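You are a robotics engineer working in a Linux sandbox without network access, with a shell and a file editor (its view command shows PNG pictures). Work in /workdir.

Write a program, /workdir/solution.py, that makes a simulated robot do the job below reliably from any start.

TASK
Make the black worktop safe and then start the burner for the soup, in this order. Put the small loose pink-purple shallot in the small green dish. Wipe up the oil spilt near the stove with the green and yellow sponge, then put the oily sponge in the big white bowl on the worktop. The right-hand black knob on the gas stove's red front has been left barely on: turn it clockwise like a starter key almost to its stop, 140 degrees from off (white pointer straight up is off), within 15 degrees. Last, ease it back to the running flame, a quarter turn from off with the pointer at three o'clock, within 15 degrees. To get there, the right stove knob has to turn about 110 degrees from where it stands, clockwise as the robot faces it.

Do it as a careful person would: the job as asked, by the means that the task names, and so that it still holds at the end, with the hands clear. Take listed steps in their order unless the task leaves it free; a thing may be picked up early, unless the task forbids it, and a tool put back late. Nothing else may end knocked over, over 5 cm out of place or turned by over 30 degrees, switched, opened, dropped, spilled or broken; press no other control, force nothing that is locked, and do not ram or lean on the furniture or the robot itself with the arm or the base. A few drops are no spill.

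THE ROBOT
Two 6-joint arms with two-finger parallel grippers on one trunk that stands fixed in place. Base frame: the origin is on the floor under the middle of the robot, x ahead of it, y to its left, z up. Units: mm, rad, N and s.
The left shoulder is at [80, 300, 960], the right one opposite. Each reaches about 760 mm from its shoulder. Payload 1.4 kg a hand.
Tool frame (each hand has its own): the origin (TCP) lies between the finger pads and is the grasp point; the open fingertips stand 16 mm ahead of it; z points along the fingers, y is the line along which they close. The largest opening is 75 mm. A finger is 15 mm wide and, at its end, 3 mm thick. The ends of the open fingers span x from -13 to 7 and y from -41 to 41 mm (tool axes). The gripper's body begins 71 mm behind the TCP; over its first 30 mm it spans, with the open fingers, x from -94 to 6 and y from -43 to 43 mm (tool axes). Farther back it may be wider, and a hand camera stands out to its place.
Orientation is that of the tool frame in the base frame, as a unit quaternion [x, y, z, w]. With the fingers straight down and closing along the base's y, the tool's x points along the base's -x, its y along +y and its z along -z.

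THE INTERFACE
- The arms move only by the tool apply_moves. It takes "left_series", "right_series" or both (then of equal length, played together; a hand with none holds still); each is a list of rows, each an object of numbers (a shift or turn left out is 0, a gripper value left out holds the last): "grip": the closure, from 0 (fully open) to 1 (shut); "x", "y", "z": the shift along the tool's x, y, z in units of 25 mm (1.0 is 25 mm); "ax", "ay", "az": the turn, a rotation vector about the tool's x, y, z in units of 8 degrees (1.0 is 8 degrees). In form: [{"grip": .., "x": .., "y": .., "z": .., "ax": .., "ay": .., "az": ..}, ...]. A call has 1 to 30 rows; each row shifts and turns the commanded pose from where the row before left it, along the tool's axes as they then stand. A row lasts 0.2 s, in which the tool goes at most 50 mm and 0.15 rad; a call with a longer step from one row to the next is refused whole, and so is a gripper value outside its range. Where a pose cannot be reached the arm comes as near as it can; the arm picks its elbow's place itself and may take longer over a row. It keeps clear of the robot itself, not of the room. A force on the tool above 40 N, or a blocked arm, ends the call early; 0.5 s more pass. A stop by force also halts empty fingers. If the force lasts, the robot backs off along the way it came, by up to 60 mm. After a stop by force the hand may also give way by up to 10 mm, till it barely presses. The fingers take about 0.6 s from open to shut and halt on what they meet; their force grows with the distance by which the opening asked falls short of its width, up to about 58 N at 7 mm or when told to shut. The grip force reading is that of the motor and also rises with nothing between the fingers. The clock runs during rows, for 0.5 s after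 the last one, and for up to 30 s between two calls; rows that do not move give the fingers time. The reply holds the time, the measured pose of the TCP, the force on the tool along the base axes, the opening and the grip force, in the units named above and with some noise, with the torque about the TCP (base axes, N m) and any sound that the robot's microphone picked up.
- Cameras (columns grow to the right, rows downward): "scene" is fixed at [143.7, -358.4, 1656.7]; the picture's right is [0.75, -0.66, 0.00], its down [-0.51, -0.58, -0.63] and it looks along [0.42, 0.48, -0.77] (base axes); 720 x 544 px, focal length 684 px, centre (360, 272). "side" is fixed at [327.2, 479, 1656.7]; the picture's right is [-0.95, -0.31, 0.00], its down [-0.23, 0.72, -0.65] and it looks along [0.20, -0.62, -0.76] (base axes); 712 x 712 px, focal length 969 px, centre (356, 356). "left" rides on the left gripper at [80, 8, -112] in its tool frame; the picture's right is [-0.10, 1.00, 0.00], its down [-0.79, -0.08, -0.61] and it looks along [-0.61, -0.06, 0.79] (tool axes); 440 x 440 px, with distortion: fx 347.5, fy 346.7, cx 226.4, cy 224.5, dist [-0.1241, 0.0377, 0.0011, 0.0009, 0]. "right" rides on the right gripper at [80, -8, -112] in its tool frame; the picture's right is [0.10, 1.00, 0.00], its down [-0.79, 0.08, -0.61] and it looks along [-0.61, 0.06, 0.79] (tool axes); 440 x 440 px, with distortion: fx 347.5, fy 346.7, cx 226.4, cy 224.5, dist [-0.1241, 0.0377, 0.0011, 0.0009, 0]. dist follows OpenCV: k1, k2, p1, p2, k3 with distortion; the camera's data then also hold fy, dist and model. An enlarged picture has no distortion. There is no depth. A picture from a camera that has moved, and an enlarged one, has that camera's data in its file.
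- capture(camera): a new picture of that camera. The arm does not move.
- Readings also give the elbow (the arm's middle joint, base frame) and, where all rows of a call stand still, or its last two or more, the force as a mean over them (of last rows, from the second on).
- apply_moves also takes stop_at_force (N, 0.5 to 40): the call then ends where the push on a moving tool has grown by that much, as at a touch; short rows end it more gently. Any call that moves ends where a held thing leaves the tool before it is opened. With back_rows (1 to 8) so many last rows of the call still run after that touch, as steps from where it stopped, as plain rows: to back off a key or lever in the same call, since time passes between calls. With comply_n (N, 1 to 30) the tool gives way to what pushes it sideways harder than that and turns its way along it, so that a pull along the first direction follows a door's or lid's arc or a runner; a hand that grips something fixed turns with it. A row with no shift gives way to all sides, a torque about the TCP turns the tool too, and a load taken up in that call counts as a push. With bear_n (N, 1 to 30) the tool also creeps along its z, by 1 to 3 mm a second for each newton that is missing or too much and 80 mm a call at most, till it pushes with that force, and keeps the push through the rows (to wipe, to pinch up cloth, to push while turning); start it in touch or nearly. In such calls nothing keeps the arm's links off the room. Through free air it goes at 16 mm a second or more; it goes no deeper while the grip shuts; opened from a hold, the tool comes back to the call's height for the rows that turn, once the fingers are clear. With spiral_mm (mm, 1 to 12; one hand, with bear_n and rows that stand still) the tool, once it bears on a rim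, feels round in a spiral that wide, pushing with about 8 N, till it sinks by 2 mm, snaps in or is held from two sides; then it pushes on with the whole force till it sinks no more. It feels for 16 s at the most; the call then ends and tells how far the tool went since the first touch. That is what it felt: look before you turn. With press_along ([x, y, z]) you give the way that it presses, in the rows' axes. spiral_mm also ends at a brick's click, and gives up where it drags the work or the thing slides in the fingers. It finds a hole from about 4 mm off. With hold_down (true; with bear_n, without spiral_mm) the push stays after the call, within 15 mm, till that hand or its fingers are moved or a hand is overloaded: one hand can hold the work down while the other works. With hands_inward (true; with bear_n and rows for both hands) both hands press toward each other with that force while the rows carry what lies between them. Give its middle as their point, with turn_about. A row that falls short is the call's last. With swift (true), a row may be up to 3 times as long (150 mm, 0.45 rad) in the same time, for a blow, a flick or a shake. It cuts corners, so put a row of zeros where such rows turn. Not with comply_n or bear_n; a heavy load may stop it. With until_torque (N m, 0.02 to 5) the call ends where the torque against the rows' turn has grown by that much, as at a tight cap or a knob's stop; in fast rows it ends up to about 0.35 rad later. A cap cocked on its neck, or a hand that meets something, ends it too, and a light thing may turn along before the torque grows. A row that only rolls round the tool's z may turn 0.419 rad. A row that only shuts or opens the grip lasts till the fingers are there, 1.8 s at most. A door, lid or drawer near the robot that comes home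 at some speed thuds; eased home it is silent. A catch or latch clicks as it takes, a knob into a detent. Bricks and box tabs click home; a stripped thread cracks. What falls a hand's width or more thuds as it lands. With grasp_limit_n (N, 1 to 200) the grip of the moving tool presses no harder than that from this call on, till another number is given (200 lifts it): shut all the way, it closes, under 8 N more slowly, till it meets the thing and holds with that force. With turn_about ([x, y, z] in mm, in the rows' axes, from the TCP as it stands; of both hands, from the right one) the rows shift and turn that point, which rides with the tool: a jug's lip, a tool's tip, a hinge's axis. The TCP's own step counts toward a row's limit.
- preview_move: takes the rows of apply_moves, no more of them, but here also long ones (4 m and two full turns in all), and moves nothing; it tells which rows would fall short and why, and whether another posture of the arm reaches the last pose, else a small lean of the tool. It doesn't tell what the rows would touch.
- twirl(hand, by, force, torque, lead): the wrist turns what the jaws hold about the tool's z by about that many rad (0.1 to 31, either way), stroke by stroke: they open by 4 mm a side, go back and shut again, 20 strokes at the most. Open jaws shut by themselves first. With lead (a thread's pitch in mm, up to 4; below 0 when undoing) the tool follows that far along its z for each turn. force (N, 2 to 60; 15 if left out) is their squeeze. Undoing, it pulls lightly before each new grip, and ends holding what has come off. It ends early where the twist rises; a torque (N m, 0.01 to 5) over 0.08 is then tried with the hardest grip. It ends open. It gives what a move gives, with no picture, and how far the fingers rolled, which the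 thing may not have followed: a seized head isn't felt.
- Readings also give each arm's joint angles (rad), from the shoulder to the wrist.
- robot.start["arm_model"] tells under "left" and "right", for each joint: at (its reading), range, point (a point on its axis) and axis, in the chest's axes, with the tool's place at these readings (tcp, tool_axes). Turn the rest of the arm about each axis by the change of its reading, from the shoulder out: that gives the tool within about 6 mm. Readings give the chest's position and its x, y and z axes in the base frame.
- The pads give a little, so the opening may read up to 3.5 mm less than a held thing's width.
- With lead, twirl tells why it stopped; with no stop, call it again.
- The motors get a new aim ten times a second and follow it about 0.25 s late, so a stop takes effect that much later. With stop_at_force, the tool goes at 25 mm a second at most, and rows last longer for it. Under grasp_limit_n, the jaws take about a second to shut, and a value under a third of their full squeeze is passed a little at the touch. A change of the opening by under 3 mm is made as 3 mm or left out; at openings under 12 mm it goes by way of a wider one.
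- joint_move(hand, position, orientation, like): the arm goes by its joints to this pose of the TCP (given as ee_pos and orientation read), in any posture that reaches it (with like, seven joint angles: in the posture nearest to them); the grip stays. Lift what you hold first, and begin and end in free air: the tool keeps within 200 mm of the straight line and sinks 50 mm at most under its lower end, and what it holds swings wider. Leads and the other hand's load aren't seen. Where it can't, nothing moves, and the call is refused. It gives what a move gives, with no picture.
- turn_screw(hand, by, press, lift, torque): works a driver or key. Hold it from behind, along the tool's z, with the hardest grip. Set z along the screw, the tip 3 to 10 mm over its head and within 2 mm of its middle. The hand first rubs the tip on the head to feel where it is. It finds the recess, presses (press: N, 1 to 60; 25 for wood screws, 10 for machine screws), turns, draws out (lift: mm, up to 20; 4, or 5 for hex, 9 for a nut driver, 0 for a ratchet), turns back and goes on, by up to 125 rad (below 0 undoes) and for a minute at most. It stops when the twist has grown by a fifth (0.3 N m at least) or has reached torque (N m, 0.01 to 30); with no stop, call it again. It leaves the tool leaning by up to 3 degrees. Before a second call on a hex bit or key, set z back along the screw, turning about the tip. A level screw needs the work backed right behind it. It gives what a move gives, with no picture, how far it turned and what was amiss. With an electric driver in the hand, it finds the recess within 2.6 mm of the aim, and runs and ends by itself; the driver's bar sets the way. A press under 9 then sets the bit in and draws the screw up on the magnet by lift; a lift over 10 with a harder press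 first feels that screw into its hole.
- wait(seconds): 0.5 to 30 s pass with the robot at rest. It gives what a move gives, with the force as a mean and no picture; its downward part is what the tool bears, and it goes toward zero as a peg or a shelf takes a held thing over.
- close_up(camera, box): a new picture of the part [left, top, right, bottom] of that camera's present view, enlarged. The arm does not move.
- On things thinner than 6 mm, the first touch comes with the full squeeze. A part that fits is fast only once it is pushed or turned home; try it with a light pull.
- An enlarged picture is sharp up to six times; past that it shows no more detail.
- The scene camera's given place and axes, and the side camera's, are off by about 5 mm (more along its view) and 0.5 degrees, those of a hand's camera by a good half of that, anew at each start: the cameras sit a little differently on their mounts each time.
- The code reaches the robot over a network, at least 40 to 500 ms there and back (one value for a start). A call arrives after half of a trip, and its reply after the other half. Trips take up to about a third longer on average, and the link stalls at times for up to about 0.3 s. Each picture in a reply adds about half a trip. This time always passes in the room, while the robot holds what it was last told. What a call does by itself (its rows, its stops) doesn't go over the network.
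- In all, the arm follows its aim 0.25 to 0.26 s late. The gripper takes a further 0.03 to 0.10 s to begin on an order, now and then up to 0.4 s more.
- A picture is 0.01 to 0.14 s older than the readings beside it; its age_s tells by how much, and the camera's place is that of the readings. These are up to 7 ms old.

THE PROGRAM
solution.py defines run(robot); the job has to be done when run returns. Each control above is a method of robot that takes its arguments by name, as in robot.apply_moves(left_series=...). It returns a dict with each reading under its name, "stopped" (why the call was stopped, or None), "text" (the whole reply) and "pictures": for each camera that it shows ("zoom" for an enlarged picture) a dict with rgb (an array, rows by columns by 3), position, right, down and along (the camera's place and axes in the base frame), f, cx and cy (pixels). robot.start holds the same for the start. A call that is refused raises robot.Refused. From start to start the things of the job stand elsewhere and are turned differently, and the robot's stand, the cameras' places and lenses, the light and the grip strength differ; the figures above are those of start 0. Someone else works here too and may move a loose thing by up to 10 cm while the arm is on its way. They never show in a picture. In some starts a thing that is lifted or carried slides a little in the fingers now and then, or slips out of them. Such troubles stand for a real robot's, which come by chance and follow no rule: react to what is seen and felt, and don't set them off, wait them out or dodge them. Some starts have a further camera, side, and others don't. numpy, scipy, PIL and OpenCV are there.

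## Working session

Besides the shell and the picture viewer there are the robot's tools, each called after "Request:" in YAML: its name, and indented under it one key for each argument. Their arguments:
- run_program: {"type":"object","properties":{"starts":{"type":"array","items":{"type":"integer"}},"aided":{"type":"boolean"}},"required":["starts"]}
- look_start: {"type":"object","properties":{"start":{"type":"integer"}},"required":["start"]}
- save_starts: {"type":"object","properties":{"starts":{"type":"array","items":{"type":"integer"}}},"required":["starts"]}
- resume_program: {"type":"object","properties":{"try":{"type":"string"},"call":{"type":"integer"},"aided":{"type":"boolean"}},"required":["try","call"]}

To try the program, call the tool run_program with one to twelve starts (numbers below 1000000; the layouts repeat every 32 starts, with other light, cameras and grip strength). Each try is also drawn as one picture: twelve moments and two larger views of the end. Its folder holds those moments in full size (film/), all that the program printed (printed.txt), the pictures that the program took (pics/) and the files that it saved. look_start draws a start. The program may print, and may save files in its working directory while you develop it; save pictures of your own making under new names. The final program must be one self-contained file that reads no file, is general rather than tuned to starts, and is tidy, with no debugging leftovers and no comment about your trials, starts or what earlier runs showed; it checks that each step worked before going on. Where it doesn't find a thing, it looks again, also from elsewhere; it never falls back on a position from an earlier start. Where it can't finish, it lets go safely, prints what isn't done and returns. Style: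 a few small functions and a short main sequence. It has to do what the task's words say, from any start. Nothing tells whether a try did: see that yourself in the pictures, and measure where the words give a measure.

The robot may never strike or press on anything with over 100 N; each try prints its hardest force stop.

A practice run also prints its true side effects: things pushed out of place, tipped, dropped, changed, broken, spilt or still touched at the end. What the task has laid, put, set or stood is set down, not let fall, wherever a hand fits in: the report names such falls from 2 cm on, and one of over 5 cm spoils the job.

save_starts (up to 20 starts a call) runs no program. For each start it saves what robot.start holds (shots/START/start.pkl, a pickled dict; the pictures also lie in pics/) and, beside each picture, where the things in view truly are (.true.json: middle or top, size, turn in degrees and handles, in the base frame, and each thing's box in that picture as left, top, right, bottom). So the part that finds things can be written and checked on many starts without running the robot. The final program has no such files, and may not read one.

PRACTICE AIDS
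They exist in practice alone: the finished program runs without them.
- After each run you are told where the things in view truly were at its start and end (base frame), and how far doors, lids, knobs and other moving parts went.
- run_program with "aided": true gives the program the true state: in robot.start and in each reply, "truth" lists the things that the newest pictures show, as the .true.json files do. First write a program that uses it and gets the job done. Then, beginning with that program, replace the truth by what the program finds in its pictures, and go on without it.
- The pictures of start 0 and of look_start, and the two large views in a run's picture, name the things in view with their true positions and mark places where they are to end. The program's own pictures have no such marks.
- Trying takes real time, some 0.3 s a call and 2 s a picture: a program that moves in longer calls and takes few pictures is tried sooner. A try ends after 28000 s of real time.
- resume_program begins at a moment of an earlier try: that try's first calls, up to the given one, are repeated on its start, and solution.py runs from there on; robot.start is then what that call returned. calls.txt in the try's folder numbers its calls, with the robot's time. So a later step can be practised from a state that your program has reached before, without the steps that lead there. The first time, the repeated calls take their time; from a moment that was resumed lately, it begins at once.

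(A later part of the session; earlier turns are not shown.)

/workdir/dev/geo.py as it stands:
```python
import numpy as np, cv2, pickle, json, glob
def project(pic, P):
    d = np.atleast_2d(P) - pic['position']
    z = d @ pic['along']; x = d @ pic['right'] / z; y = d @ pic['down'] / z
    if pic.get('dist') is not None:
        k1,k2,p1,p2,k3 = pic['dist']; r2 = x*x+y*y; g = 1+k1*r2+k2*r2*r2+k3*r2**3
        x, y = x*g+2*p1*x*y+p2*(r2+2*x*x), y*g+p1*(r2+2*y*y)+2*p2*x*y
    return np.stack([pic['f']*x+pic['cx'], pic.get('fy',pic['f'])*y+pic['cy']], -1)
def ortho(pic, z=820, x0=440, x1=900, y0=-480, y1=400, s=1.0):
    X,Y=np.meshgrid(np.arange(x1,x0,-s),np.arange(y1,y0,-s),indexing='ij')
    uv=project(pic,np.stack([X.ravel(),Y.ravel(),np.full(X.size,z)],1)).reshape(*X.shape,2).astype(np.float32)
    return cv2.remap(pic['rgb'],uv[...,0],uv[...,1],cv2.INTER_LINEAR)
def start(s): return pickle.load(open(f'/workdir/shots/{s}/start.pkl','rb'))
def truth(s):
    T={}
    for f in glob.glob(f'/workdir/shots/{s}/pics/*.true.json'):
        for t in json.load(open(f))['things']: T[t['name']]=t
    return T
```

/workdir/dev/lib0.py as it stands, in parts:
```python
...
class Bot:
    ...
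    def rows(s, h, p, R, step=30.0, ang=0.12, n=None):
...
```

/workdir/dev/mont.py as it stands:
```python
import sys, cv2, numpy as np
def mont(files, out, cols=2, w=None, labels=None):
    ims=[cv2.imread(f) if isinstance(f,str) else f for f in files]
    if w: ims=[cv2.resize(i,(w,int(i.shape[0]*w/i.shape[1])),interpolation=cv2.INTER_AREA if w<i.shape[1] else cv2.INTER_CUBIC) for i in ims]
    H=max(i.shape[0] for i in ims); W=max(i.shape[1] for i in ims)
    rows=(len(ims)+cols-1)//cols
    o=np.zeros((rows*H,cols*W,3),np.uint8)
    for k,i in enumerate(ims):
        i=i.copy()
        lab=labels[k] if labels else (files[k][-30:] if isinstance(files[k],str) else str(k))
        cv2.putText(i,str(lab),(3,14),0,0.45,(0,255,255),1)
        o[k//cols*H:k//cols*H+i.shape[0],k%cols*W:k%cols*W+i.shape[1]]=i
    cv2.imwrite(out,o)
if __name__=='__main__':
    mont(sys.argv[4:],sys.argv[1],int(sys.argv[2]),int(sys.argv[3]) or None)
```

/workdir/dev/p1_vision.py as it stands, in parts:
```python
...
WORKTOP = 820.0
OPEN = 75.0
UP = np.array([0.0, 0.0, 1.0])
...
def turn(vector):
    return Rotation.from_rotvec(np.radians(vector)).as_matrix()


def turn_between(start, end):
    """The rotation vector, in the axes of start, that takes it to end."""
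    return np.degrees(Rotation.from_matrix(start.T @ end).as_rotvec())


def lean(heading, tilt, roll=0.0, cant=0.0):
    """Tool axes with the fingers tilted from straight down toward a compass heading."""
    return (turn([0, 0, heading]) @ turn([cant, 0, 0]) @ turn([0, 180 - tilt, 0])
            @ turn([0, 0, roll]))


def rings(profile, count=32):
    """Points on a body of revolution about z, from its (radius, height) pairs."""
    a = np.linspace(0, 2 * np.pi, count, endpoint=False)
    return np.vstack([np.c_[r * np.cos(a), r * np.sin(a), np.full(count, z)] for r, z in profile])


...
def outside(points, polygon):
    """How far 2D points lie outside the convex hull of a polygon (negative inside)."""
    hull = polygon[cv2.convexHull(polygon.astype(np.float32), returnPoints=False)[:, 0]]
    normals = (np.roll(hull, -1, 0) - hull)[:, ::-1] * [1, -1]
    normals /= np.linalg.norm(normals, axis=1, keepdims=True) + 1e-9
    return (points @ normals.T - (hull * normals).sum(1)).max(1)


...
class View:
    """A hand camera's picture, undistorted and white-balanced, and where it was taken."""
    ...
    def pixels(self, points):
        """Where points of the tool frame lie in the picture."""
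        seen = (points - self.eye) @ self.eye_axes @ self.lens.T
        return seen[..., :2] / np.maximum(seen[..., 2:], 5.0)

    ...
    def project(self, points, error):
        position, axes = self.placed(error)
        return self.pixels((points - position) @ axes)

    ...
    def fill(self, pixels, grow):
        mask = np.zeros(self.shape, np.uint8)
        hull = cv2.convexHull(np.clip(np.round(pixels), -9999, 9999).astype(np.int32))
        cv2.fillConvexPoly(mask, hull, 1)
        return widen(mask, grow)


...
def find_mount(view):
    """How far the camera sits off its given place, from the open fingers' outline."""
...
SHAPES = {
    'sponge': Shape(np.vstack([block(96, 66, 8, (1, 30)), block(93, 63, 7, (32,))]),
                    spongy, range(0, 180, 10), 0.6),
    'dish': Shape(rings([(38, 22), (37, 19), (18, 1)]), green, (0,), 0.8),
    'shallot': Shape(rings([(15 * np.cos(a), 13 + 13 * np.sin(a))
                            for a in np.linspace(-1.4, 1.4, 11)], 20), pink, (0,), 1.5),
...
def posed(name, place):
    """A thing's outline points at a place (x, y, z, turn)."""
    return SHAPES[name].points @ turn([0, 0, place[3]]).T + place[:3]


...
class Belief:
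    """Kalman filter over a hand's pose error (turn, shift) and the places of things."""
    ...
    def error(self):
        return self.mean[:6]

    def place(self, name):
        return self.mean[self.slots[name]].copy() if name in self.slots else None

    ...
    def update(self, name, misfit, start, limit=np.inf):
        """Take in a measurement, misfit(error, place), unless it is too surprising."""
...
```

```bash
cd /workdir && ls runs/003_start0/pics | head -60; python3 - <<'E'
import sys; sys.path.insert(0,'dev')
import geo, numpy as np, json
for s in range(32):
    T=geo.truth(s)
    def c(n): return np.array(T[n]['centre'][:2]).astype(int).tolist() if n in T else None
    yaw=None
    if 'sponge' in T:
        C=np.array(T['sponge']['corners'])[:,:2]; e=[C[1]-C[0],C[2]-C[1]]; e=max(e,key=np.linalg.norm); yaw=int((np.degrees(np.arctan2(e[1],e[0]))+90)%180-90)
    print(s,'knob',c('right stove knob'),'shal',c('shallot'),'dish',c('sauce dish'),'sponge',c('sponge'),yaw,'bowl',c('noodle bowl'),'garlic',c('bag of garlic'))
E
```

```text
000_left.json
000_left.png
000_right.json
000_right.png
000_scene.json
000_scene.png
000_side.json
000_side.png
001_zoom.json
001_zoom.png
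002_zoom.json
002_zoom.png
003_zoom.json
003_zoom.png
004_zoom.json
004_zoom.png
005_zoom.json
005_zoom.png
009_right.json
009_right.png
011_right.json
011_right.png
012_zoom.json
012_zoom.png
017_left.json
017_left.png
020_left.json
020_left.png
021_scene.json
021_scene.png
022_side.json
022_side.png
024_left.json
024_left.png
025_scene.json
025_scene.png
026_side.json
026_side.png
028_left.json
028_left.png
029_scene.json
029_scene.png
030_side.json
030_side.png
0 knob [603, 190] shal [527, -100] dish [645, -208] sponge [535, -196] 5 bowl [720, -50] garlic [553, -380]
1 knob [603, 190] shal [578, -143] dish [680, -200] sponge [537, -221] -1 bowl [735, -22] garlic [553, -380]
2 knob [653, 140] shal [609, -147] dish [730, -250] sponge [585, -239] -64 bowl [770, -100] garlic [603, -430]
3 knob [653, 190] shal [557, -167] dish [730, -200] sponge [600, -251] 3 bowl [770, -50] garlic [603, -380]
4 knob [653, 140] shal [558, -117] dish [701, -247] sponge [586, -283] 10 bowl [770, -100] garlic [603, -430]
5 knob [603, 140] shal [550, -216] dish [680, -250] sponge [536, -301] -5 bowl [720, -100] garlic [553, -430]
6 knob [653, 190] shal [601, -92] dish [730, -200] sponge [585, -235] 2 bowl [770, -50] garlic [603, -380]
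7 knob [603, 240] shal [584, -29] dish [680, -150] sponge [561, -176] -34 bowl [720, 0] garlic [553, -330]
8 knob [603, 190] shal [537, -157] dish [680, -200] sponge [531, -258] -56 bowl [715, -34] garlic [553, -380]
9 knob [603, 140] shal [588, -142] dish [680, -250] sponge [545, -257] 64 bowl [716, -75] garlic [553, -430]
10 knob [603, 190] shal [578, -79] dish [680, -200] sponge [571, -211] -19 bowl [720, -50] garlic [553, -380]
11 knob [603, 240] shal [554, -59] dish [680, -150] sponge [524, -181] 41 bowl [720, 0] garlic [553, -330]
12 knob [603, 190] shal [534, -98] dish [680, -200] sponge [536, -234] 55 bowl [757, -19] garlic [553, -380]
13 knob [603, 140] shal [562, -197] dish [652, -270] sponge [536, -307] -86 bowl [720, -100] garlic [553, -430]
14 knob [603, 140] shal [568, -147] dish [680, -250] sponge [557, -239] 55 bowl [720, -100] garlic [553, -430]
15 knob [603, 190] shal [526, -116] dish [680, -200] sponge [538, -205] 14 bowl [746, -26] garlic [553, -380]
16 knob [603, 240] shal [544, -40] dish [680, -150] sponge [544, -210] -16 bowl [740, 23] garlic [553, -330]
17 knob [603, 240] shal [598, -22] dish [680, -150] sponge [543, -125] 37 bowl [720, 0] garlic [553, -330]
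18 knob [603, 190] shal [556, -88] dish [680, -200] sponge [562, -229] -40 bowl [720, -50] garlic [553, -380]
19 knob [603, 140] shal [522, -131] dish [680, -250] sponge [552, -233] -68 bowl [759, -75] garlic [553, -430]
20 knob [603, 190] shal [590, -91] dish [680, -200] sponge [546, -268] -1 bowl [720, -50] garlic [553, -380]
21 knob [603, 190] shal [589, -77] dish [680, -200] sponge [529, -173] -48 bowl [720, -50] garlic [553, -380]
22 knob [603, 140] shal [534, -147] dish [680, -250] sponge [541, -259] 32 bowl [713, -74] garlic [553, -430]
23 knob [603, 190] shal [525, -98] dish [680, -200] sponge [539, -232] -72 bowl [720, -50] garlic [553, -380]
24 knob [603, 190] shal [503, -119] dish [680, -200] sponge [534, -227] 0 bowl [720, -50] garlic [553, -380]
25 knob [603, 190] shal [505, -125] dish [680, -200] sponge [559, -256] -47 bowl [720, -50] garlic [553, -380]
26 knob [603, 140] shal [591, -176] dish [680, -250] sponge [572, -284] -86 bowl [720, -100] garlic [553, -430]
27 knob [603, 190] shal [603, -99] dish [680, -200] sponge [542, -205] 46 bowl [720, -50] garlic [553, -380]
28 knob [603, 190] shal [568, -90] dish [680, -200] sponge [561, -218] -33 bowl [720, -50] garlic [553, -380]
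29 knob [603, 190] shal [500, -158] dish [680, -200] sponge [587, -156] -79 bowl [752, -25] garlic [553, -380]
30 knob [603, 140] shal [593, -193] dish [680, -250] sponge [554, -297] 48 bowl [720, -100] garlic [553, -430]
31 knob [603, 190] shal [560, -104] dish [680, -200] sponge [551, -207] -1 bowl [720, -50] garlic [553, -380]
```

```bash
cd /workdir && python3 - <<'E'
import sys; sys.path.insert(0,'dev')
import pickle, cv2, numpy as np
from mont import mont
L=pickle.load(open('runs/003_start0/log.pkl','rb'))
ims=[];lab=[]
for tag,cam,pic,last,tr in L:
    if (cam=='left') or (tag in('k3',) ) or tag=='knob' and cam=='side': ims.append(pic['rgb'][...,::-1].copy()); lab.append(tag+cam)
mont(ims,'dev/m2.png',4,440,lab)
E
```

```text
(no output)
```

View /workdir/dev/m2.png

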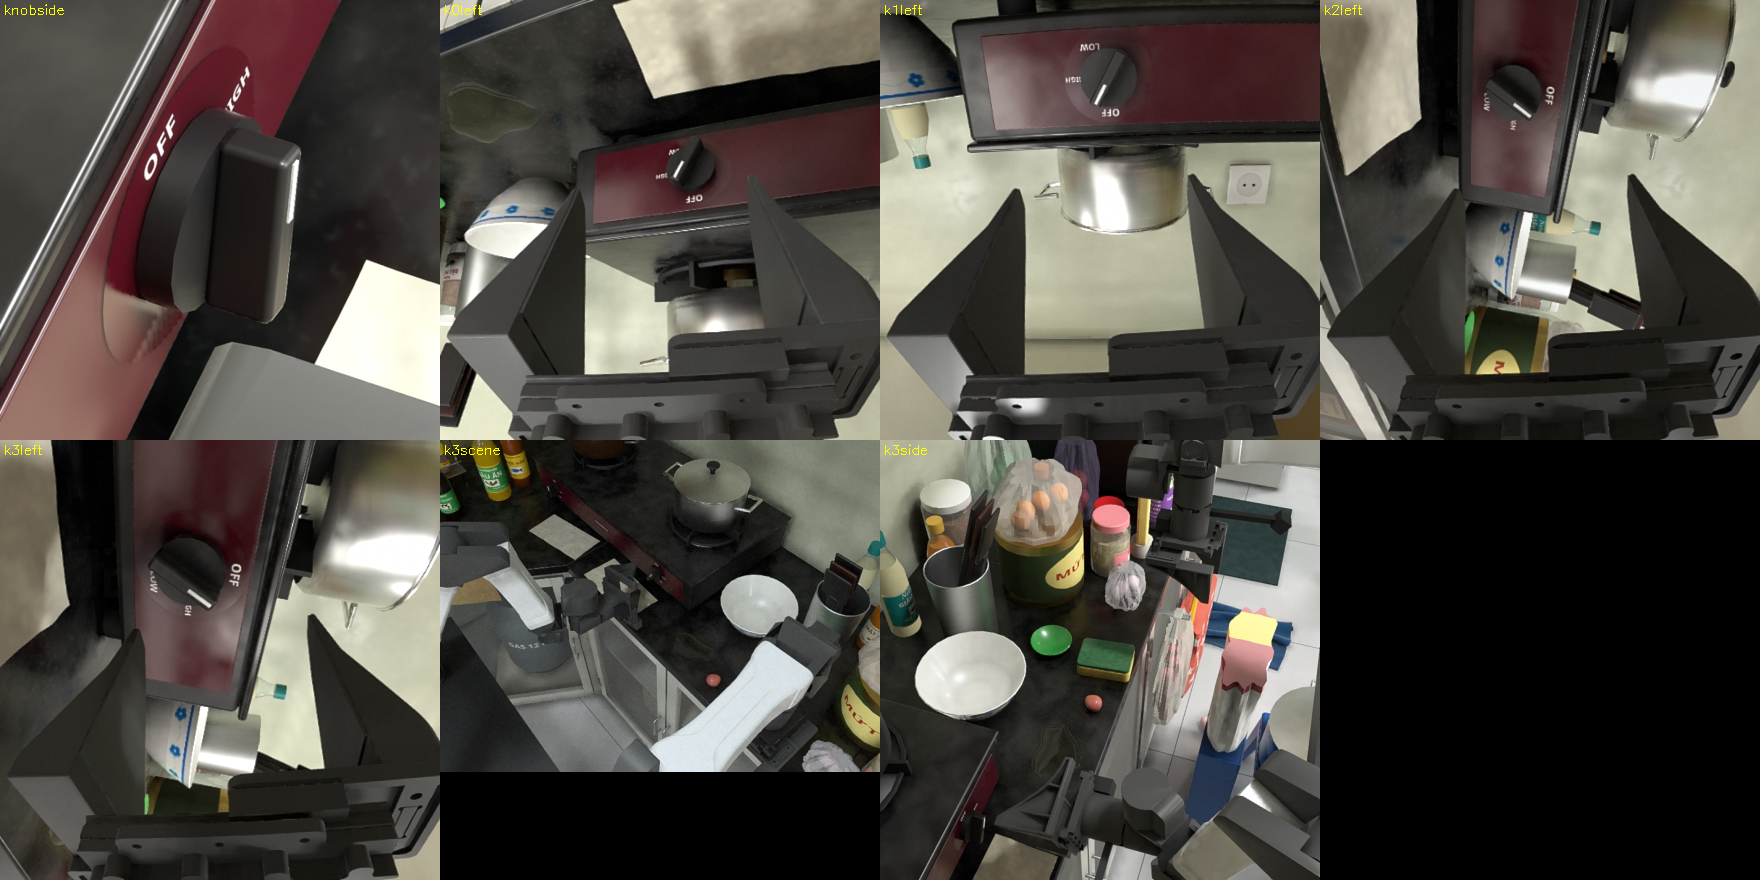

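```bash
cd /workdir && grep -m3 snap runs/004_start0/printed.txt; head -20 runs/004_start0/calls.txt | cut -c1-200; python3 - <<'E'
import sys; sys.path.insert(0,'dev')
import pickle, cv2, numpy as np
L=pickle.load(open('runs/003_start0/log.pkl','rb'))
from mont import mont
ims=[];lab=[]
for tag,cam,pic,last,tr in L:
    if tag=='grip' or (tag in('k1',) and cam=='side'): ims.append(pic['rgb'][...,::-1].copy()); lab.append(tag+cam)
mont(ims,'dev/m2.png',3,600,lab)
E
```

```text
snap p0 right ['right'] (440, 440, 3) f 347.5 1.0 ['stopped', 'text', 'taken', 'truth']
snap p1 right ['right'] (440, 440, 3) f 347.5 1.6 ['stopped', 'text', 'taken', 'truth']
snap p2 right ['right'] (440, 440, 3) f 347.5 1.1 ['stopped', 'text', 'taken', 'truth']
1 1.5 s apply_moves
2 2.6 s apply_moves
3 3.8 s apply_moves
4 4.9 s apply_moves
5 6.1 s apply_moves
6 7.2 s apply_moves
7 8.4 s apply_moves
8 9.5 s apply_moves
9 10.7 s apply_moves
10 11.8 s apply_moves
11 13.0 s apply_moves
12 14.1 s apply_moves
13 15.3 s apply_moves
14 16.4 s apply_moves
15 17.6 s apply_moves
16 18.7 s apply_moves
17 19.9 s apply_moves
18 21.0 s apply_moves
19 22.2 s apply_moves
20 23.3 s apply_moves
```

View /workdir/dev/m2.png

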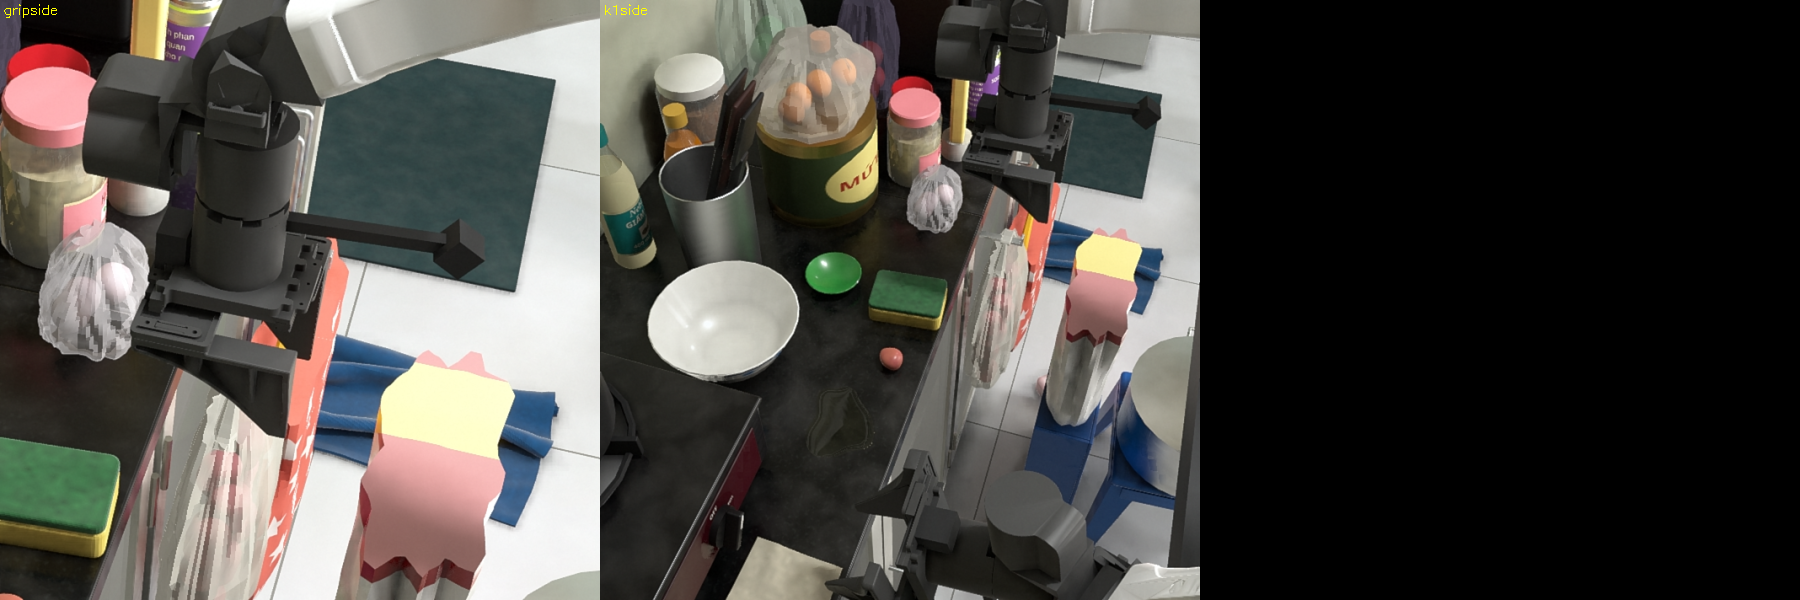

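```bash
cd /workdir && python3 - <<'E'
import sys; sys.path.insert(0,'dev')
import pickle, numpy as np, geo
from scipy.spatial.transform import Rotation as Rot
np.set_printoptions(suppress=True,precision=4,linewidth=200)
L=pickle.load(open('runs/004_start10/log.pkl','rb'))
st=geo.start(10)
L=[('s','right',st['pictures']['right'],st,None)]+L
for tag,cam,pic,last,tr in L[:7]:
    p=np.array(last['right_ee_pos']);R=Rot.from_quat(last['right_orientation']).as_matrix()
    print(tag,(pic['position']-p)@R, R.T@pic['along'], R.T@pic['right'])
print({k:v for k,v in L[1][2].items() if k!='rgb'}); print(L[1][3]['right_orientation'],L[1][3]['right_ee_pos'])
print([ (geo.start(s)['chest position'], geo.start(s)['arm_model']['right']['point'][0]) for s in range(0,40,7)])
print(L[1][4][:2]); print(L[1][3]['text'])
E
```

```text
s [  80.5208   -7.3671 -111.4344] [-0.6105  0.06    0.7898] [ 0.097   0.9953 -0.0007]
p0 [  80.0334   -7.1063 -111.1856] [-0.6106  0.0587  0.7898] [ 0.0956  0.9955 -0.    ]
p1 [  80.3123   -7.3042 -111.2192] [-0.6105  0.0594  0.7898] [ 0.0964  0.9954 -0.0003]
p2 [  80.031    -7.1748 -111.4403] [-0.6091  0.0583  0.791 ] [0.0963 0.9953 0.0008]
p3 [  80.1934   -7.2837 -111.3646] [-0.6107  0.0596  0.7896] [ 0.0958  0.9954 -0.0009]
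p4 [  79.9321   -7.4623 -111.3848] [-0.6089  0.0596  0.791 ] [0.0973 0.9952 0.    ]
p5 [  80.3449   -7.0391 -111.4608] [-0.6101  0.0586  0.7902] [0.0959 0.9954 0.0002]
{'position': array([ 325.6, -234.2, 1097. ]), 'right': array([-0.3504,  0.9365, -0.0182]), 'down': array([0.6224, 0.2473, 0.7426]), 'along': array([ 0.6999,  0.2489, -0.6695]), 'f': 347.5, 'cx': 226.4, 'cy': 224.5, 'fy': 346.7, 'dist': array([-0.1241,  0.0377,  0.0011,  0.0009,  0.    ]), 'model': 'radial', 'age_s': 0.044}
[-0.131, 0.987, 0.011, 0.088] [418.8, -201.8, 1001.7]
[([0.0, -0.1, 960.1], [60.0, -300.0, -40.9]), ([0.1, -0.2, 960.0], [60.0, -300.0, -40.9]), ([-0.1, -0.0, 959.9], [60.0, -300.0, -40.9]), ([-0.1, -0.0, 960.1], [60.0, -300.0, -40.9]), ([-0.0, -0.0, 960.1], [60.0, -300.0, -40.9]), ([0.1, 0.0, 959.9], [60.0, -300.0, -40.9])]
[{'name': 'shallot', 'centre': [578.0, -79.0, 833.0], 'size': [32.0, 28.0, 26.0], 'yaw': 12.0, 'tilt': 0, 'foot_top_z': [820.0, 846.0]}, {'name': 'sauce dish', 'centre': [680.0, -200.0, 831.0], 'size': [76.0, 76.0, 22.0], 'yaw': -90.0, 'tilt': 0, 'foot_top_z': [820.0, 842.0]}]
time: 36.8
left_ee_pos: [396.2, 301.6, 885.4]
left_orientation: [0.0, 1.0, -0.002, 0.0]
left_ft_force: [0.0, -0.2, -0.4]
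left_mean force: [-0.11, -0.13, -0.19]
left_wrist_torque: [0.01, 0.02, 0.03]
left_grip_width: 75.0
left_finger_force: 0.0
left_joint angles: [-0.005, 0.464, 0.0, 1.63, 1.049, 1.567, -0.005]
left_elbow: [197.9, 301.1, 1196.1]
right_ee_pos: [418.8, -201.8, 1001.7]
right_orientation: [-0.131, 0.987, 0.011, 0.088]
right_ft_force: [-3.5, -1.6, -2.1]
right_mean force: [-6.42, -2.17, -3.04]
right_wrist_torque: [0.03, -0.02, 0.04]
right_grip_width: 75.0
right_finger_force: 0.1
right_joint angles: [0.267, 0.407, 0.0, 1.232, 1.325, 1.573, 0.003]
right_elbow: [180.0, -267.1, 1203.2]
right joints allow a turn about the tool's z of: [2.094, -2.094]
chest position: [-0.1, 0.0, 960.1]
chest axes: [[1.0, 0.0, 0.0], [0.0, 1.0, 0.0], [0.0, 0.0, 1.0]]
```

```bash
cd /workdir && cat > dev/p2_hand.py <<'E'


# ---------------------------------------------------------------- the hands

def hand_boxes(opening):
    """Boxes (low corner, high corner) in the tool frame that enclose the hand."""
    h = opening / 2
    finger = np.array([[[-13, h, 2], [7, h + 4, 16]], [[-32, h, -22], [7, h + 9, 2]],
                       [[-66, h, -71], [7, h + 27, -22]]])
    body = np.array([[[-94, -48, -101], [8, 48, -71]], [[-115, -38, -200], [0, 38, -101]],
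                     [[0, -22, -128], [97, 22, -96]]])
    return np.vstack([np.sort(finger * [1, -1, 1], 1), finger, body])


def clearance(position, axes, opening, points):
    """The gap between the hand at a pose and the nearest of some points."""
    boxes = hand_boxes(opening)
    local = ((points - position) @ axes)[:, None]
    beyond = np.maximum(boxes[:, 0] - local, local - boxes[:, 1])
    return (np.linalg.norm(np.maximum(beyond, 0), axis=2) + np.minimum(beyond.max(2), 0)).min()


def hang(axes, boxes):
    """How far the lowest corner of some boxes lies under the TCP."""
    return -(boxes * axes[2]).min(1).sum(1).min()


class Hand:
    """One arm with its camera.  Poses given to it and by it are believed true poses."""

    def __init__(self, robot, side):
        self.robot, self.side, self.reply = robot, side, robot.start
        self.belief = Belief()
        self.mount = np.zeros(3)
        self.mount = find_mount(self.view_in(robot.start))
        self.pillar = np.array(robot.start['arm_model'][side]['point'][1]) - [20, 0, 0]
        self.pillar += robot.start['chest position']

    def reading(self, name):
        return np.array(self.reply[f'{self.side}_{name}'], float)

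    @property
    def opening(self):
        return float(self.reading('grip_width'))

    def read_pose(self):
        return self.reading('ee_pos'), Rotation.from_quat(self.reading('orientation')).as_matrix()

    def pose(self):
        position, axes = self.read_pose()
        return position + self.belief.error[3:], turn(self.belief.error[:3]) @ axes

    def as_read(self, position, axes):
        return position - self.belief.error[3:], turn(-self.belief.error[:3]) @ axes

    def heading(self, position):
        """The compass direction from the shoulder to a place."""
        return np.degrees(np.arctan2(*(position[:2] - self.pillar[:2])[::-1]))

    def reach(self, position, axes):
        """How far a pose lies inside the arm's limits, in mm or degrees; below 0 outside."""
        position, axes = self.as_read(position, axes)
        wrist = position + axes @ [-44, 0, -166.3]
        plane = turn([0, 0, self.heading(wrist)])
        (out, _, up), (x, y, z) = (wrist - self.pillar) @ plane, axes.T @ plane
        pitch = np.arctan2(z[0], z[2]) % (2 * np.pi)
        hinge = np.array([np.cos(pitch), 0, -np.sin(pitch)])
        out, up = out - 20 - 74 * np.sin(pitch), up - 74 * np.cos(pitch)
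        span = np.hypot(out, up)
        bend = np.arccos(min(1, (span ** 2 + 252.3 ** 2 - 264 ** 2) / (2 * span * 252.3)))
        joints = (pitch - np.arctan2(out, up) - bend - 0.2403, np.arcsin(z[1]),
                  np.arctan2(hinge @ y, -hinge @ x))
        return min(512 - span, *(np.array([88, 88, 118]) - abs(np.degrees(joints))))

    def view_in(self, reply):
        return View(reply['pictures'][self.side], *self.read_pose(), self.opening, self.mount)

    def look(self):
        return self.view_in(self.robot.capture(camera=self.side))

    def play(self, rows, **options):
        """Run rows.  Returns whether they ran to their end."""
        for first in range(0, len(rows), 30):
            series = {f'{self.side}_series': rows[first:first + 30]}
            self.reply = self.robot.apply_moves(**series, **options)
            if self.reply['stopped']:
                return False
        return True

    def follow(self, poses, pace, **options):
        """Go through poses in straight lines, at this many mm a row."""
        rows, (position, axes) = [], self.read_pose()
        for pose in poses:
            aim, aim_axes = self.as_read(*pose)
            way, spin = aim - position, turn_between(axes, aim_axes)
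            count = 1 + int(max(np.linalg.norm(way), 4 * np.linalg.norm(spin)) / pace)
            for _ in range(count):
                step = np.r_[way @ axes / 25, spin / 8] / count
                rows.append(dict(zip(('x', 'y', 'z', 'ax', 'ay', 'az'), step.tolist())))
                axes = axes @ turn(spin / count)
            position = aim
        return self.play(rows + [{'x': 0.0}] * 2, **options)

    def move(self, position, axes, within=6.0, pace=25.0):
        """Go to a pose and correct for the joints' give.  Returns whether nothing was hit."""
        for _ in range(5):
            now, now_axes = self.pose()
            off = np.linalg.norm(turn_between(now_axes, axes))
            if np.linalg.norm(position - now) < within and off < 0.5 + within / 2:
                break
            if not self.follow([(position, axes)], pace):
                return False
        return True

    def grip(self, opening, force=200):
        """Set the opening, or shut on a thing with this force.  Returns the opening."""
        self.play([{'grip': 1 - opening / OPEN}] + [{'x': 0.0}] * 3, grasp_limit_n=force)
        return self.opening
E
python3 - <<'E'
import sys; sys.path.insert(0,'/workdir/dev')
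src=open('/workdir/dev/p1_vision.py').read()+open('/workdir/dev/p2_hand.py').read()
exec(src)
import geo,pickle
class R: start=geo.start(10)
h=Hand(R,'right'); print(h.pillar,h.mount)
L=pickle.load(open('/workdir/runs/004_start10/log.pkl','rb'))
def joints(self,position,axes):
        wrist = position + axes @ [-44, 0, -166.3]
        plane = turn([0, 0, self.heading(wrist)])
        (out, _, up), (x, y, z) = (wrist - self.pillar) @ plane, axes.T @ plane
        pitch = np.arctan2(z[0], z[2]) % (2 * np.pi)
        hinge = np.array([np.cos(pitch), 0, -np.sin(pitch)])
        out, up = out - 20 - 74 * np.sin(pitch), up - 74 * np.cos(pitch)
        span = np.hypot(out, up)
        bend = np.arccos(min(1, (span ** 2 + 252.3 ** 2 - 264 ** 2) / (2 * span * 252.3)))
        return span,np.round((pitch - np.arctan2(out, up) - bend - 0.2403, np.arcsin(z[1]),np.arctan2(hinge @ y, -hinge @ x)),3)
for tag,cam,pic,last,tr in L:
    h.reply=last; print(joints(h,*h.read_pose()),last['right_joint angles'][4:],round(h.reach(*h.read_pose()),1))
E
```

```text
[  59.9 -299.9  960.1] [-2.3 -1.  -0.4]
(np.float64(454.17680493156524), array([ 1.326e+00, -2.000e-03, -3.138e+00])) [1.325, 1.573, 0.003] -61.8
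(np.float64(478.8842487300455), array([1.319e+00, 2.000e-03, 3.140e+00])) [1.318, 1.569, -0.002] -61.9
(np.float64(455.96090494529255), array([ 1.045e+00,  2.000e-03, -3.142e+00])) [1.047, 1.569, 0.0] -62.0
(np.float64(440.3427187833408), array([ 1.100e+00, -3.000e-03,  3.137e+00])) [1.1, 1.573, -0.003] -61.7
(np.float64(396.70227432103246), array([0.698, 0.006, 3.136])) [0.7, 1.566, -0.005] -61.7
(np.float64(369.5654710154761), array([0.38 , 0.004, 3.14 ])) [0.38, 1.567, 0.0] -61.9
(np.float64(369.5563902615588), array([ 0.379,  0.   , -3.14 ])) [0.38, 1.569, 0.002] -61.9
(np.float64(362.1760855956911), array([ 0.35 ,  0.032, -2.507])) [0.353, 1.538, 0.635] -25.7
(np.float64(368.6088015986315), array([ 0.392, -0.04 ,  2.515])) [0.393, 1.613, -0.627] -26.1
(np.float64(378.58092822453665), array([0.594, 0.386, 2.512])) [0.593, 1.185, -0.627] -26.0
(np.float64(408.46005535788095), array([ 0.695, -0.444, -2.399])) [0.696, 2.016, 0.744] -19.5
(np.float64(396.06275315735684), array([ 0.691, -0.005, -3.139])) [0.693, 1.574, 0.002] -61.8
(np.float64(453.1191479428933), array([ 1.316, -0.004, -3.133])) [1.316, 1.574, 0.009] -61.5
```

```bash
cd /workdir && sed -i 's/np.arctan2(hinge @ y, -hinge @ x)/np.arctan2(hinge @ y, hinge @ x)/' dev/p2_hand.py && cat > dev/devlog.py <<'E'


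# ================================================================ DEV ONLY
import pickle as _pickle, traceback as _tb, os as _os, sys as _sys
np.set_printoptions(suppress=True, precision=1, linewidth=220)
_LOG = open('log.txt', 'w'); _VIEWS = []; _STATE = {'truth': {}, 'calls': 0}
def log(*a):
    print(*a, file=_LOG, flush=True)
class _Robot:
    def __init__(s, r):
        s._r = r; s.start = r.start; s.Refused = r.Refused; s._note(r.start)
    def _note(s, rep):
        for t in rep.get('truth') or []:
            old = _STATE['truth'].get(t['name'])
            if old is not None and 'centre' in t and np.linalg.norm(np.subtract(old['centre'], t['centre'])) > 2.5:
                log('      TRUTH', t['name'], old['centre'], '->', t['centre'])
            if old is not None and abs(old.get('now', 0) - t.get('now', 0)) > 0.9:
                log('      TRUTH', t['name'], 'now', t['now'])
            _STATE['truth'][t['name']] = t
    def __getattr__(s, n):
        f = getattr(s._r, n)
        def g(**k):
            rep = f(**k); _STATE['calls'] += 1
            if 'time' in rep:
                h = 'left' if 'left_series' in k or k.get('hand') == 'left' else 'right'
                opts = {a: np.round(b, 2).tolist() for a, b in k.items() if 'series' not in a and a != 'hand'}
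                extra = [l for l in rep['text'].split('\n') if not l.startswith(('left_', 'right_', 'chest', 'time', 'left joints', 'right joints'))]
                log(f"  #{_STATE['calls']} t={rep['time']} {h[0]} n={len(k.get(h + '_series', []))} {opts or ''} p={rep[h + '_ee_pos']} F={rep[h + '_ft_force']} T={rep[h + '_wrist_torque']} w={rep[h + '_grip_width']} g={rep[h + '_finger_force']}", rep['stopped'] or '', ' | '.join(extra)[:300])
            else:
                log(f"  #{_STATE['calls']} {n} {k}")
            s._note(rep)
            return rep
        return g
_NAMES = {'sponge': 'sponge', 'dish': 'sauce dish', 'shallot': 'shallot', 'bowl': 'noodle bowl'}
_look = Hand.look
def _dev_look(self):
    rep = self.robot.capture(camera=self.side)
    v = self.view_in(rep); v.n = len(_VIEWS)
    _VIEWS.append(dict(side=self.side, pic=rep['pictures'][self.side], tool=v.tool, opening=self.opening, mount=self.mount, error=self.belief.error.copy(),
                       truth=dict(_STATE['truth']), call=_STATE['calls'], where=_sys._getframe(2).f_code.co_name, places={n: self.belief.place(n) for n in self.belief.slots}))
    return v
Hand.look = _dev_look
_sight_all = sight_all
def sight_all(belief, v, names, hidden):
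    seen = _sight_all(belief, v, names, hidden)
    T = _STATE['truth']
    log(f'    view {v.n} err', belief.error, ' '.join(f"{n}{'*' if n in seen else ''}{belief.place(n)[[0,1,3]] if n=='sponge' else belief.place(n)[:2]}" + (f"d{belief.place(n)[:2] - T[_NAMES[n]]['centre'][:2]}" if _NAMES[n] in T else '') for n in _NAMES if n in belief.slots))
    _VIEWS[v.n].update(after=belief.error.copy(), seen=seen, places_after={n: belief.place(n) for n in belief.slots})
    o = np.clip(v.rgb[..., ::-1] * 1.3, 0, 255).astype(np.uint8).copy(); o[hidden] = o[hidden] // 4 * 3
    for n in belief.slots:
        if n in SHAPES:
            cv2.polylines(o, [cv2.convexHull(np.round(np.clip(v.project(posed(n, belief.place(n)), belief.error), -9999, 9999)).astype(np.int32))], True, (255, 255, 0) if n in seen else (0, 0, 255))
    cv2.imwrite(f'v{v.n:03d}.jpg', o)
    return seen
_run = run
def run(robot):
    try:
        _run(_Robot(robot))
    except Exception:
        log(_tb.format_exc()); print(_tb.format_exc()[-600:])
    _pickle.dump(_VIEWS, open('views.pkl', 'wb'))
E
cat > dev/x1.py <<'E'

SURVEY = [((420, -200, 1000), lean(15, 10)), ((450, -130, 1000), lean(24, 15)), ((480, -150, 960), lean(20, 20))]
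def watch(hand, names=('shallot','sponge','dish','bowl'), held=None):
    view = hand.look()
    hidden = view.blind if held is None else view.blind | view.fill(view.pixels(held), 6)
    return sight_all(hand.belief, view, names, hidden)

def cloud(hand, names):
    out=[]
    for n in names:
        p=hand.belief.place(n)
        if p is None: continue
        P=posed(n,p); out.append(P); out.append((P-p[:3])*[.6,.6,1]+p[:3])
        if n=='sponge':
            g=np.array(list(product(np.linspace(-48,48,9),np.linspace(-33,33,7),(16,32)))); out.append(g@turn([0,0,p[3]]).T+p[:3])
    return np.vstack(out)

def best_pose(hand, options, opening, obstacles):
    body = hand_boxes(opening)[-3:]
    def merit(o):
        position, axes, penalty = o
        reach = min(hand.reach(position + lift * UP, axes) for lift in (0, 40))
        if reach<-10: return -1e3+reach,reach,0
        gap = min(clearance(position, axes, opening, obstacles), position[2] - hang(axes, body) - WORKTOP + 6)
        return 4 * min(reach, 8) + 3 * min(gap, 14) - penalty, reach, gap
    b = max(options, key=lambda o: merit(o)[0])
    log('   best', b[0], merit(b), b[2], 'z', b[1][:,2]*10)
    return b[:2]

def lift(hand, z):
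    p,R=hand.pose(); hand.move(np.r_[p[:2],z],R,pace=12)

def fixed(robot):
    robot.capture(camera='scene')

def run(robot):
    hand = Hand(robot,'right'); B=hand.belief
    for p,R in SURVEY:
        hand.move(np.array(p,float),R,within=12); watch(hand)
    # shallot
    hand.grip(56)
    def shallot_pose():
        s=B.place('shallot')[:3]; opts=[]
        for dh,t in product(range(-40,41,10),range(20,51,5)):
            R=lean(hand.heading(s)+dh,t); up=16*np.cos(np.radians(t))+7*np.sin(np.radians(t))+3
            opts.append((s+UP*13-R[:,2]*(up-13)/np.cos(np.radians(t)),R,abs(dh)*0.2+abs(t-30)*0.3))
        return best_pose(hand,opts,56,cloud(hand,('sponge','dish','bowl')))
    p,R=shallot_pose(); s0=B.place('shallot')[:3]
    for dz,w in ((70,6),(30,3),(0,2)):
        for k in range(3):
            s=B.place('shallot')[:3]
            if np.linalg.norm(s-s0)>15:
                log('moved'); lift(hand,910); p,R=shallot_pose(); s0=s; hand.move(p+UP*70,R); watch(hand); continue
            hand.move(p+(s-s0)*[1,1,0]+UP*dz,R,within=w,pace=20 if dz>50 else 8); watch(hand)
            if np.linalg.norm(B.place('shallot')[:2]-s[:2])<3: break
    P,Q=hand.pose(); off=(B.place('shallot')[:3]+UP*13-P)@Q; log('offset',off); off[1]=0
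    log('grip',hand.grip(0,20))
    lift(hand,885); held=rings([(17*np.cos(a),17*np.sin(a)) for a in np.linspace(-1.4,1.4,7)],12)+off
    watch(hand,('sponge','dish','bowl'),held)
    d=B.place('dish')[:3]; opts=[]
    for dh,t,r,up in product(range(-40,31,10),range(30,66,5),(0,-25,25),(0,6,12)):
        R=lean(hand.heading(d)+dh,t,r); opts.append((d+UP*(27+up+abs(r)*0.25)-R@off,R,abs(dh)*0.15+abs(t-30)*0.2+up+abs(r)*0.3))
    p,R=best_pose(hand,opts,36,cloud(hand,('sponge','bowl')))
    for dz,w in ((40,4),(15,3),(0,2)):
        hand.move(p+(B.place('dish')[:3]-d)*[1,1,0]+UP*dz,R,within=w,pace=15 if dz>30 else 6); watch(hand,('sponge','dish','bowl'),held)
    hand.grip(38); watch(hand)
    P,Q=hand.pose(); hand.move(P+UP*40-Q[:,2]*20,Q,pace=10); hand.grip(75); watch(hand)
    hand.move(np.array(SURVEY[2][0],float),SURVEY[2][1]); watch(hand)
    # sponge
    def sponge_pose():
        s=B.place('sponge'); opts=[]
        for flip,t,c in product((0,180),(30,35,40,45,50),(0,-6,6)):
            R=lean(s[3]+flip,t,0,c); opts.append((s[:3]+turn([0,0,s[3]+flip])@[-18,0,21],R,(50-t)+abs(c)+abs((s[3]+flip+180)%360-180)*0.05))
        return best_pose(hand,opts,75,cloud(hand,('dish','bowl')))
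    for dz,w in ((70,6),(38,2),(0,2)):
        for k in range(3):
            s=B.place('sponge'); p,R=sponge_pose()
            hand.move(p+UP*dz,R,within=w,pace=20 if dz>50 else 8); watch(hand)
            if np.linalg.norm(B.place('sponge')[:2]-s[:2])<2: break
    P,Q=hand.pose(); s=B.place('sponge'); held=(posed('sponge',s)-P)@Q; mid=(s[:3]-P)@Q; frame=Q.T@turn([0,0,np.degrees(np.arctan2(Q[1,2],Q[0,2]))]); log('mid',mid)
    log('grip',hand.grip(0,25)); hand.look()
    lift(hand,875); hand.look(); fixed(robot)
    oil=np.r_[np.array(_STATE['truth']['right stove knob']['centre'][:2])+[-48,-190],820]
    R=turn([0,0,15])@frame.T
    def at(dx,dy,dz=0): return oil+[dx,dy,dz]-R@mid,R
    hand.move(*at(0,-90,30)); hand.move(*at(0,-90,5),within=3,pace=8); hand.look()
    down=(hand.read_pose()[1].T@-UP).tolist()
    hand.play([{'x':0.0}]*6,bear_n=6,press_along=down); hand.look(); fixed(robot)
    z=hand.pose()[0][2]-at(0,0)[0][2]; log('dz',z)
    hand.follow([at(0,30,z)],10,bear_n=6,press_along=down); hand.look(); fixed(robot)
    lift(hand,900); hand.move(*at(-20,-70,60)); hand.look(); fixed(robot)
    if 'side' in robot.start['pictures']: robot.capture(camera='side')
    # bowl
    b=B.place('bowl')[:3]; opts=[]
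    for dh,t in product((-10,0,10),range(45,76,3)):
        R=lean(hand.heading(b)+dh,t); opts.append((b+UP*45-R@mid,R,t*0.5+abs(dh)*0.1))
    p,R=best_pose(hand,opts,75,cloud(hand,('dish',)))
    P,Q=hand.pose(); hand.move(np.r_[P[:2],945],R); hand.look(); hand.move(np.r_[p[:2],940],R); hand.look(); fixed(robot)
    hand.move(p,R,within=3,pace=6); hand.look(); fixed(robot)
    hand.grip(75); hand.look(); fixed(robot)
    P,Q=hand.pose(); hand.move(P-Q[:,2]*50+UP*40,Q,pace=10); hand.look()
    hand.move(np.array(SURVEY[1][0],float),SURVEY[1][1]); watch(hand)
E
cat dev/p1_vision.py dev/p2_hand.py dev/x1.py dev/devlog.py > solution.py; python3 -m pyflakes solution.py 2>/dev/null | head
```

```text
(no output)
```

Request:
run_program:
  starts: [0]
  aided: true

```text
start 0: the program ran to its end; ended at 131 s after 94 calls; force stops 0; side effects: none; picture: runs/005_start0/film.png
truly, at the start (base frame, mm): shallot middle [527.0, -100.0, 833.0], turned -33.0 degrees; sauce dish middle [645.0, -208.0, 831.0], turned -10.0 degrees; sponge middle [535.0, -196.0, 836.0]; noodle bowl middle [720.0, -50.0, 862.0], turned -90.0 degrees; right stove knob middle [603.0, 190.0, 892.0], turned to 30.0 degrees (shut 0.0, open 150.0); pot holder cloth middle [545.0, 265.0, 821.0], its own corners [[501.0, 367.0, 821.0], [492.0, 167.0, 821.0], [591.0, 163.0, 822.0], [600.0, 362.0, 821.0]], 100% lying open; bag of garlic middle [553.0, -380.0, 860.0], turned -90.0 degrees; lotus seed jar middle [610.0, -462.0, 885.0], turned -71.0 degrees; hand cream tube middle [560.0, -530.0, 935.0], turned -80.0 degrees; stove rag middle [546.0, 537.0, 821.0], its own corners [[479.0, 627.0, 821.0], [514.0, 431.0, 821.0], [612.0, 447.0, 822.0], [577.0, 644.0, 821.0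]], 100% lying open; rice sack middle [290.0, -410.0, 597.0], turned -90.0 degrees; fermented tofu jar middle [637.0, -536.0, 870.0], turned -90.0 degrees; candied fruit tin middle [730.0, -380.0, 895.0], turned -80.0 degrees; bag of bags middle [449.0, -441.0, 601.0], turned -90.0 degrees; lime soda can middle [550.0, -630.0, 885.0], turned -75.0 degrees; bag of rice crackers middle [731.0, -380.0, 1020.0], turned -80.0 degrees
truly, at the end (base frame, mm): shallot middle [646.0, -200.0, 838.0], turned -2.0 degrees; sauce dish middle [645.0, -208.0, 831.0], turned -10.0 degrees; sponge middle [705.0, -51.0, 859.0]; noodle bowl middle [701.0, -52.0, 862.0], turned -72.0 degrees; right stove knob middle [603.0, 190.0, 892.0], turned to 30.0 degrees (shut 0.0, open 150.0); pot holder cloth middle [545.0, 265.0, 821.0], its own corners [[501.0, 367.0, 821.0], [492.0, 167.0, 821.0], [591.0, 163.0, 822.0], [600.0, 362.0, 821.0]], 100% lying open; stove rag middle [546.0, 537.0, 821.0], its own corners [[479.0, 627.0, 821.0], [514.0, 431.0, 821.0], [612.0, 447.0, 822.0], [577.0, 644.0, 821.0]], 100% lying open; bag of garlic middle [553.0, -380.0, 860.0], turned -90.0 degrees; spatula middle [765.0, -190.0, 968.0], turned -90.0 degrees; spatula middle [775.0, -190.0, 975.0], turned -90.0 degrees; spatula middle [785.0, -190.0, 982.0], turned -90.0 degrees; utensil pot middle [800.0, -190.0, 905.0], turned -90.0 degrees; bag of rice crackers middle [731.0, -380.0, 1020.0], turned -80.0 degrees; lotus seed jar middle [610.0, -462.0, 885.0], turned -71.0 degrees; tan hand towel middle [236.0, 643.0, 800.0], its own corners [[109.0, 669.0, 714.0], [306.0, 537.0, 713.0], [393.0, 673.0, 824.0], [194.0, 800.0, 823.0]], 64% lying open; candied fruit tin middle [730.0, -380.0, 895.0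], turned -80.0 degrees
truly, parts that move: right stove knob turns from 0 (shut) to 150 (open) degrees: 30 at the start, 30 to 30 on the way, 30 at the end; left stove knob turns from 0 (shut) to 150 (open) degrees: 0 at the start, 0 to 0 on the way, 0 at the end
```

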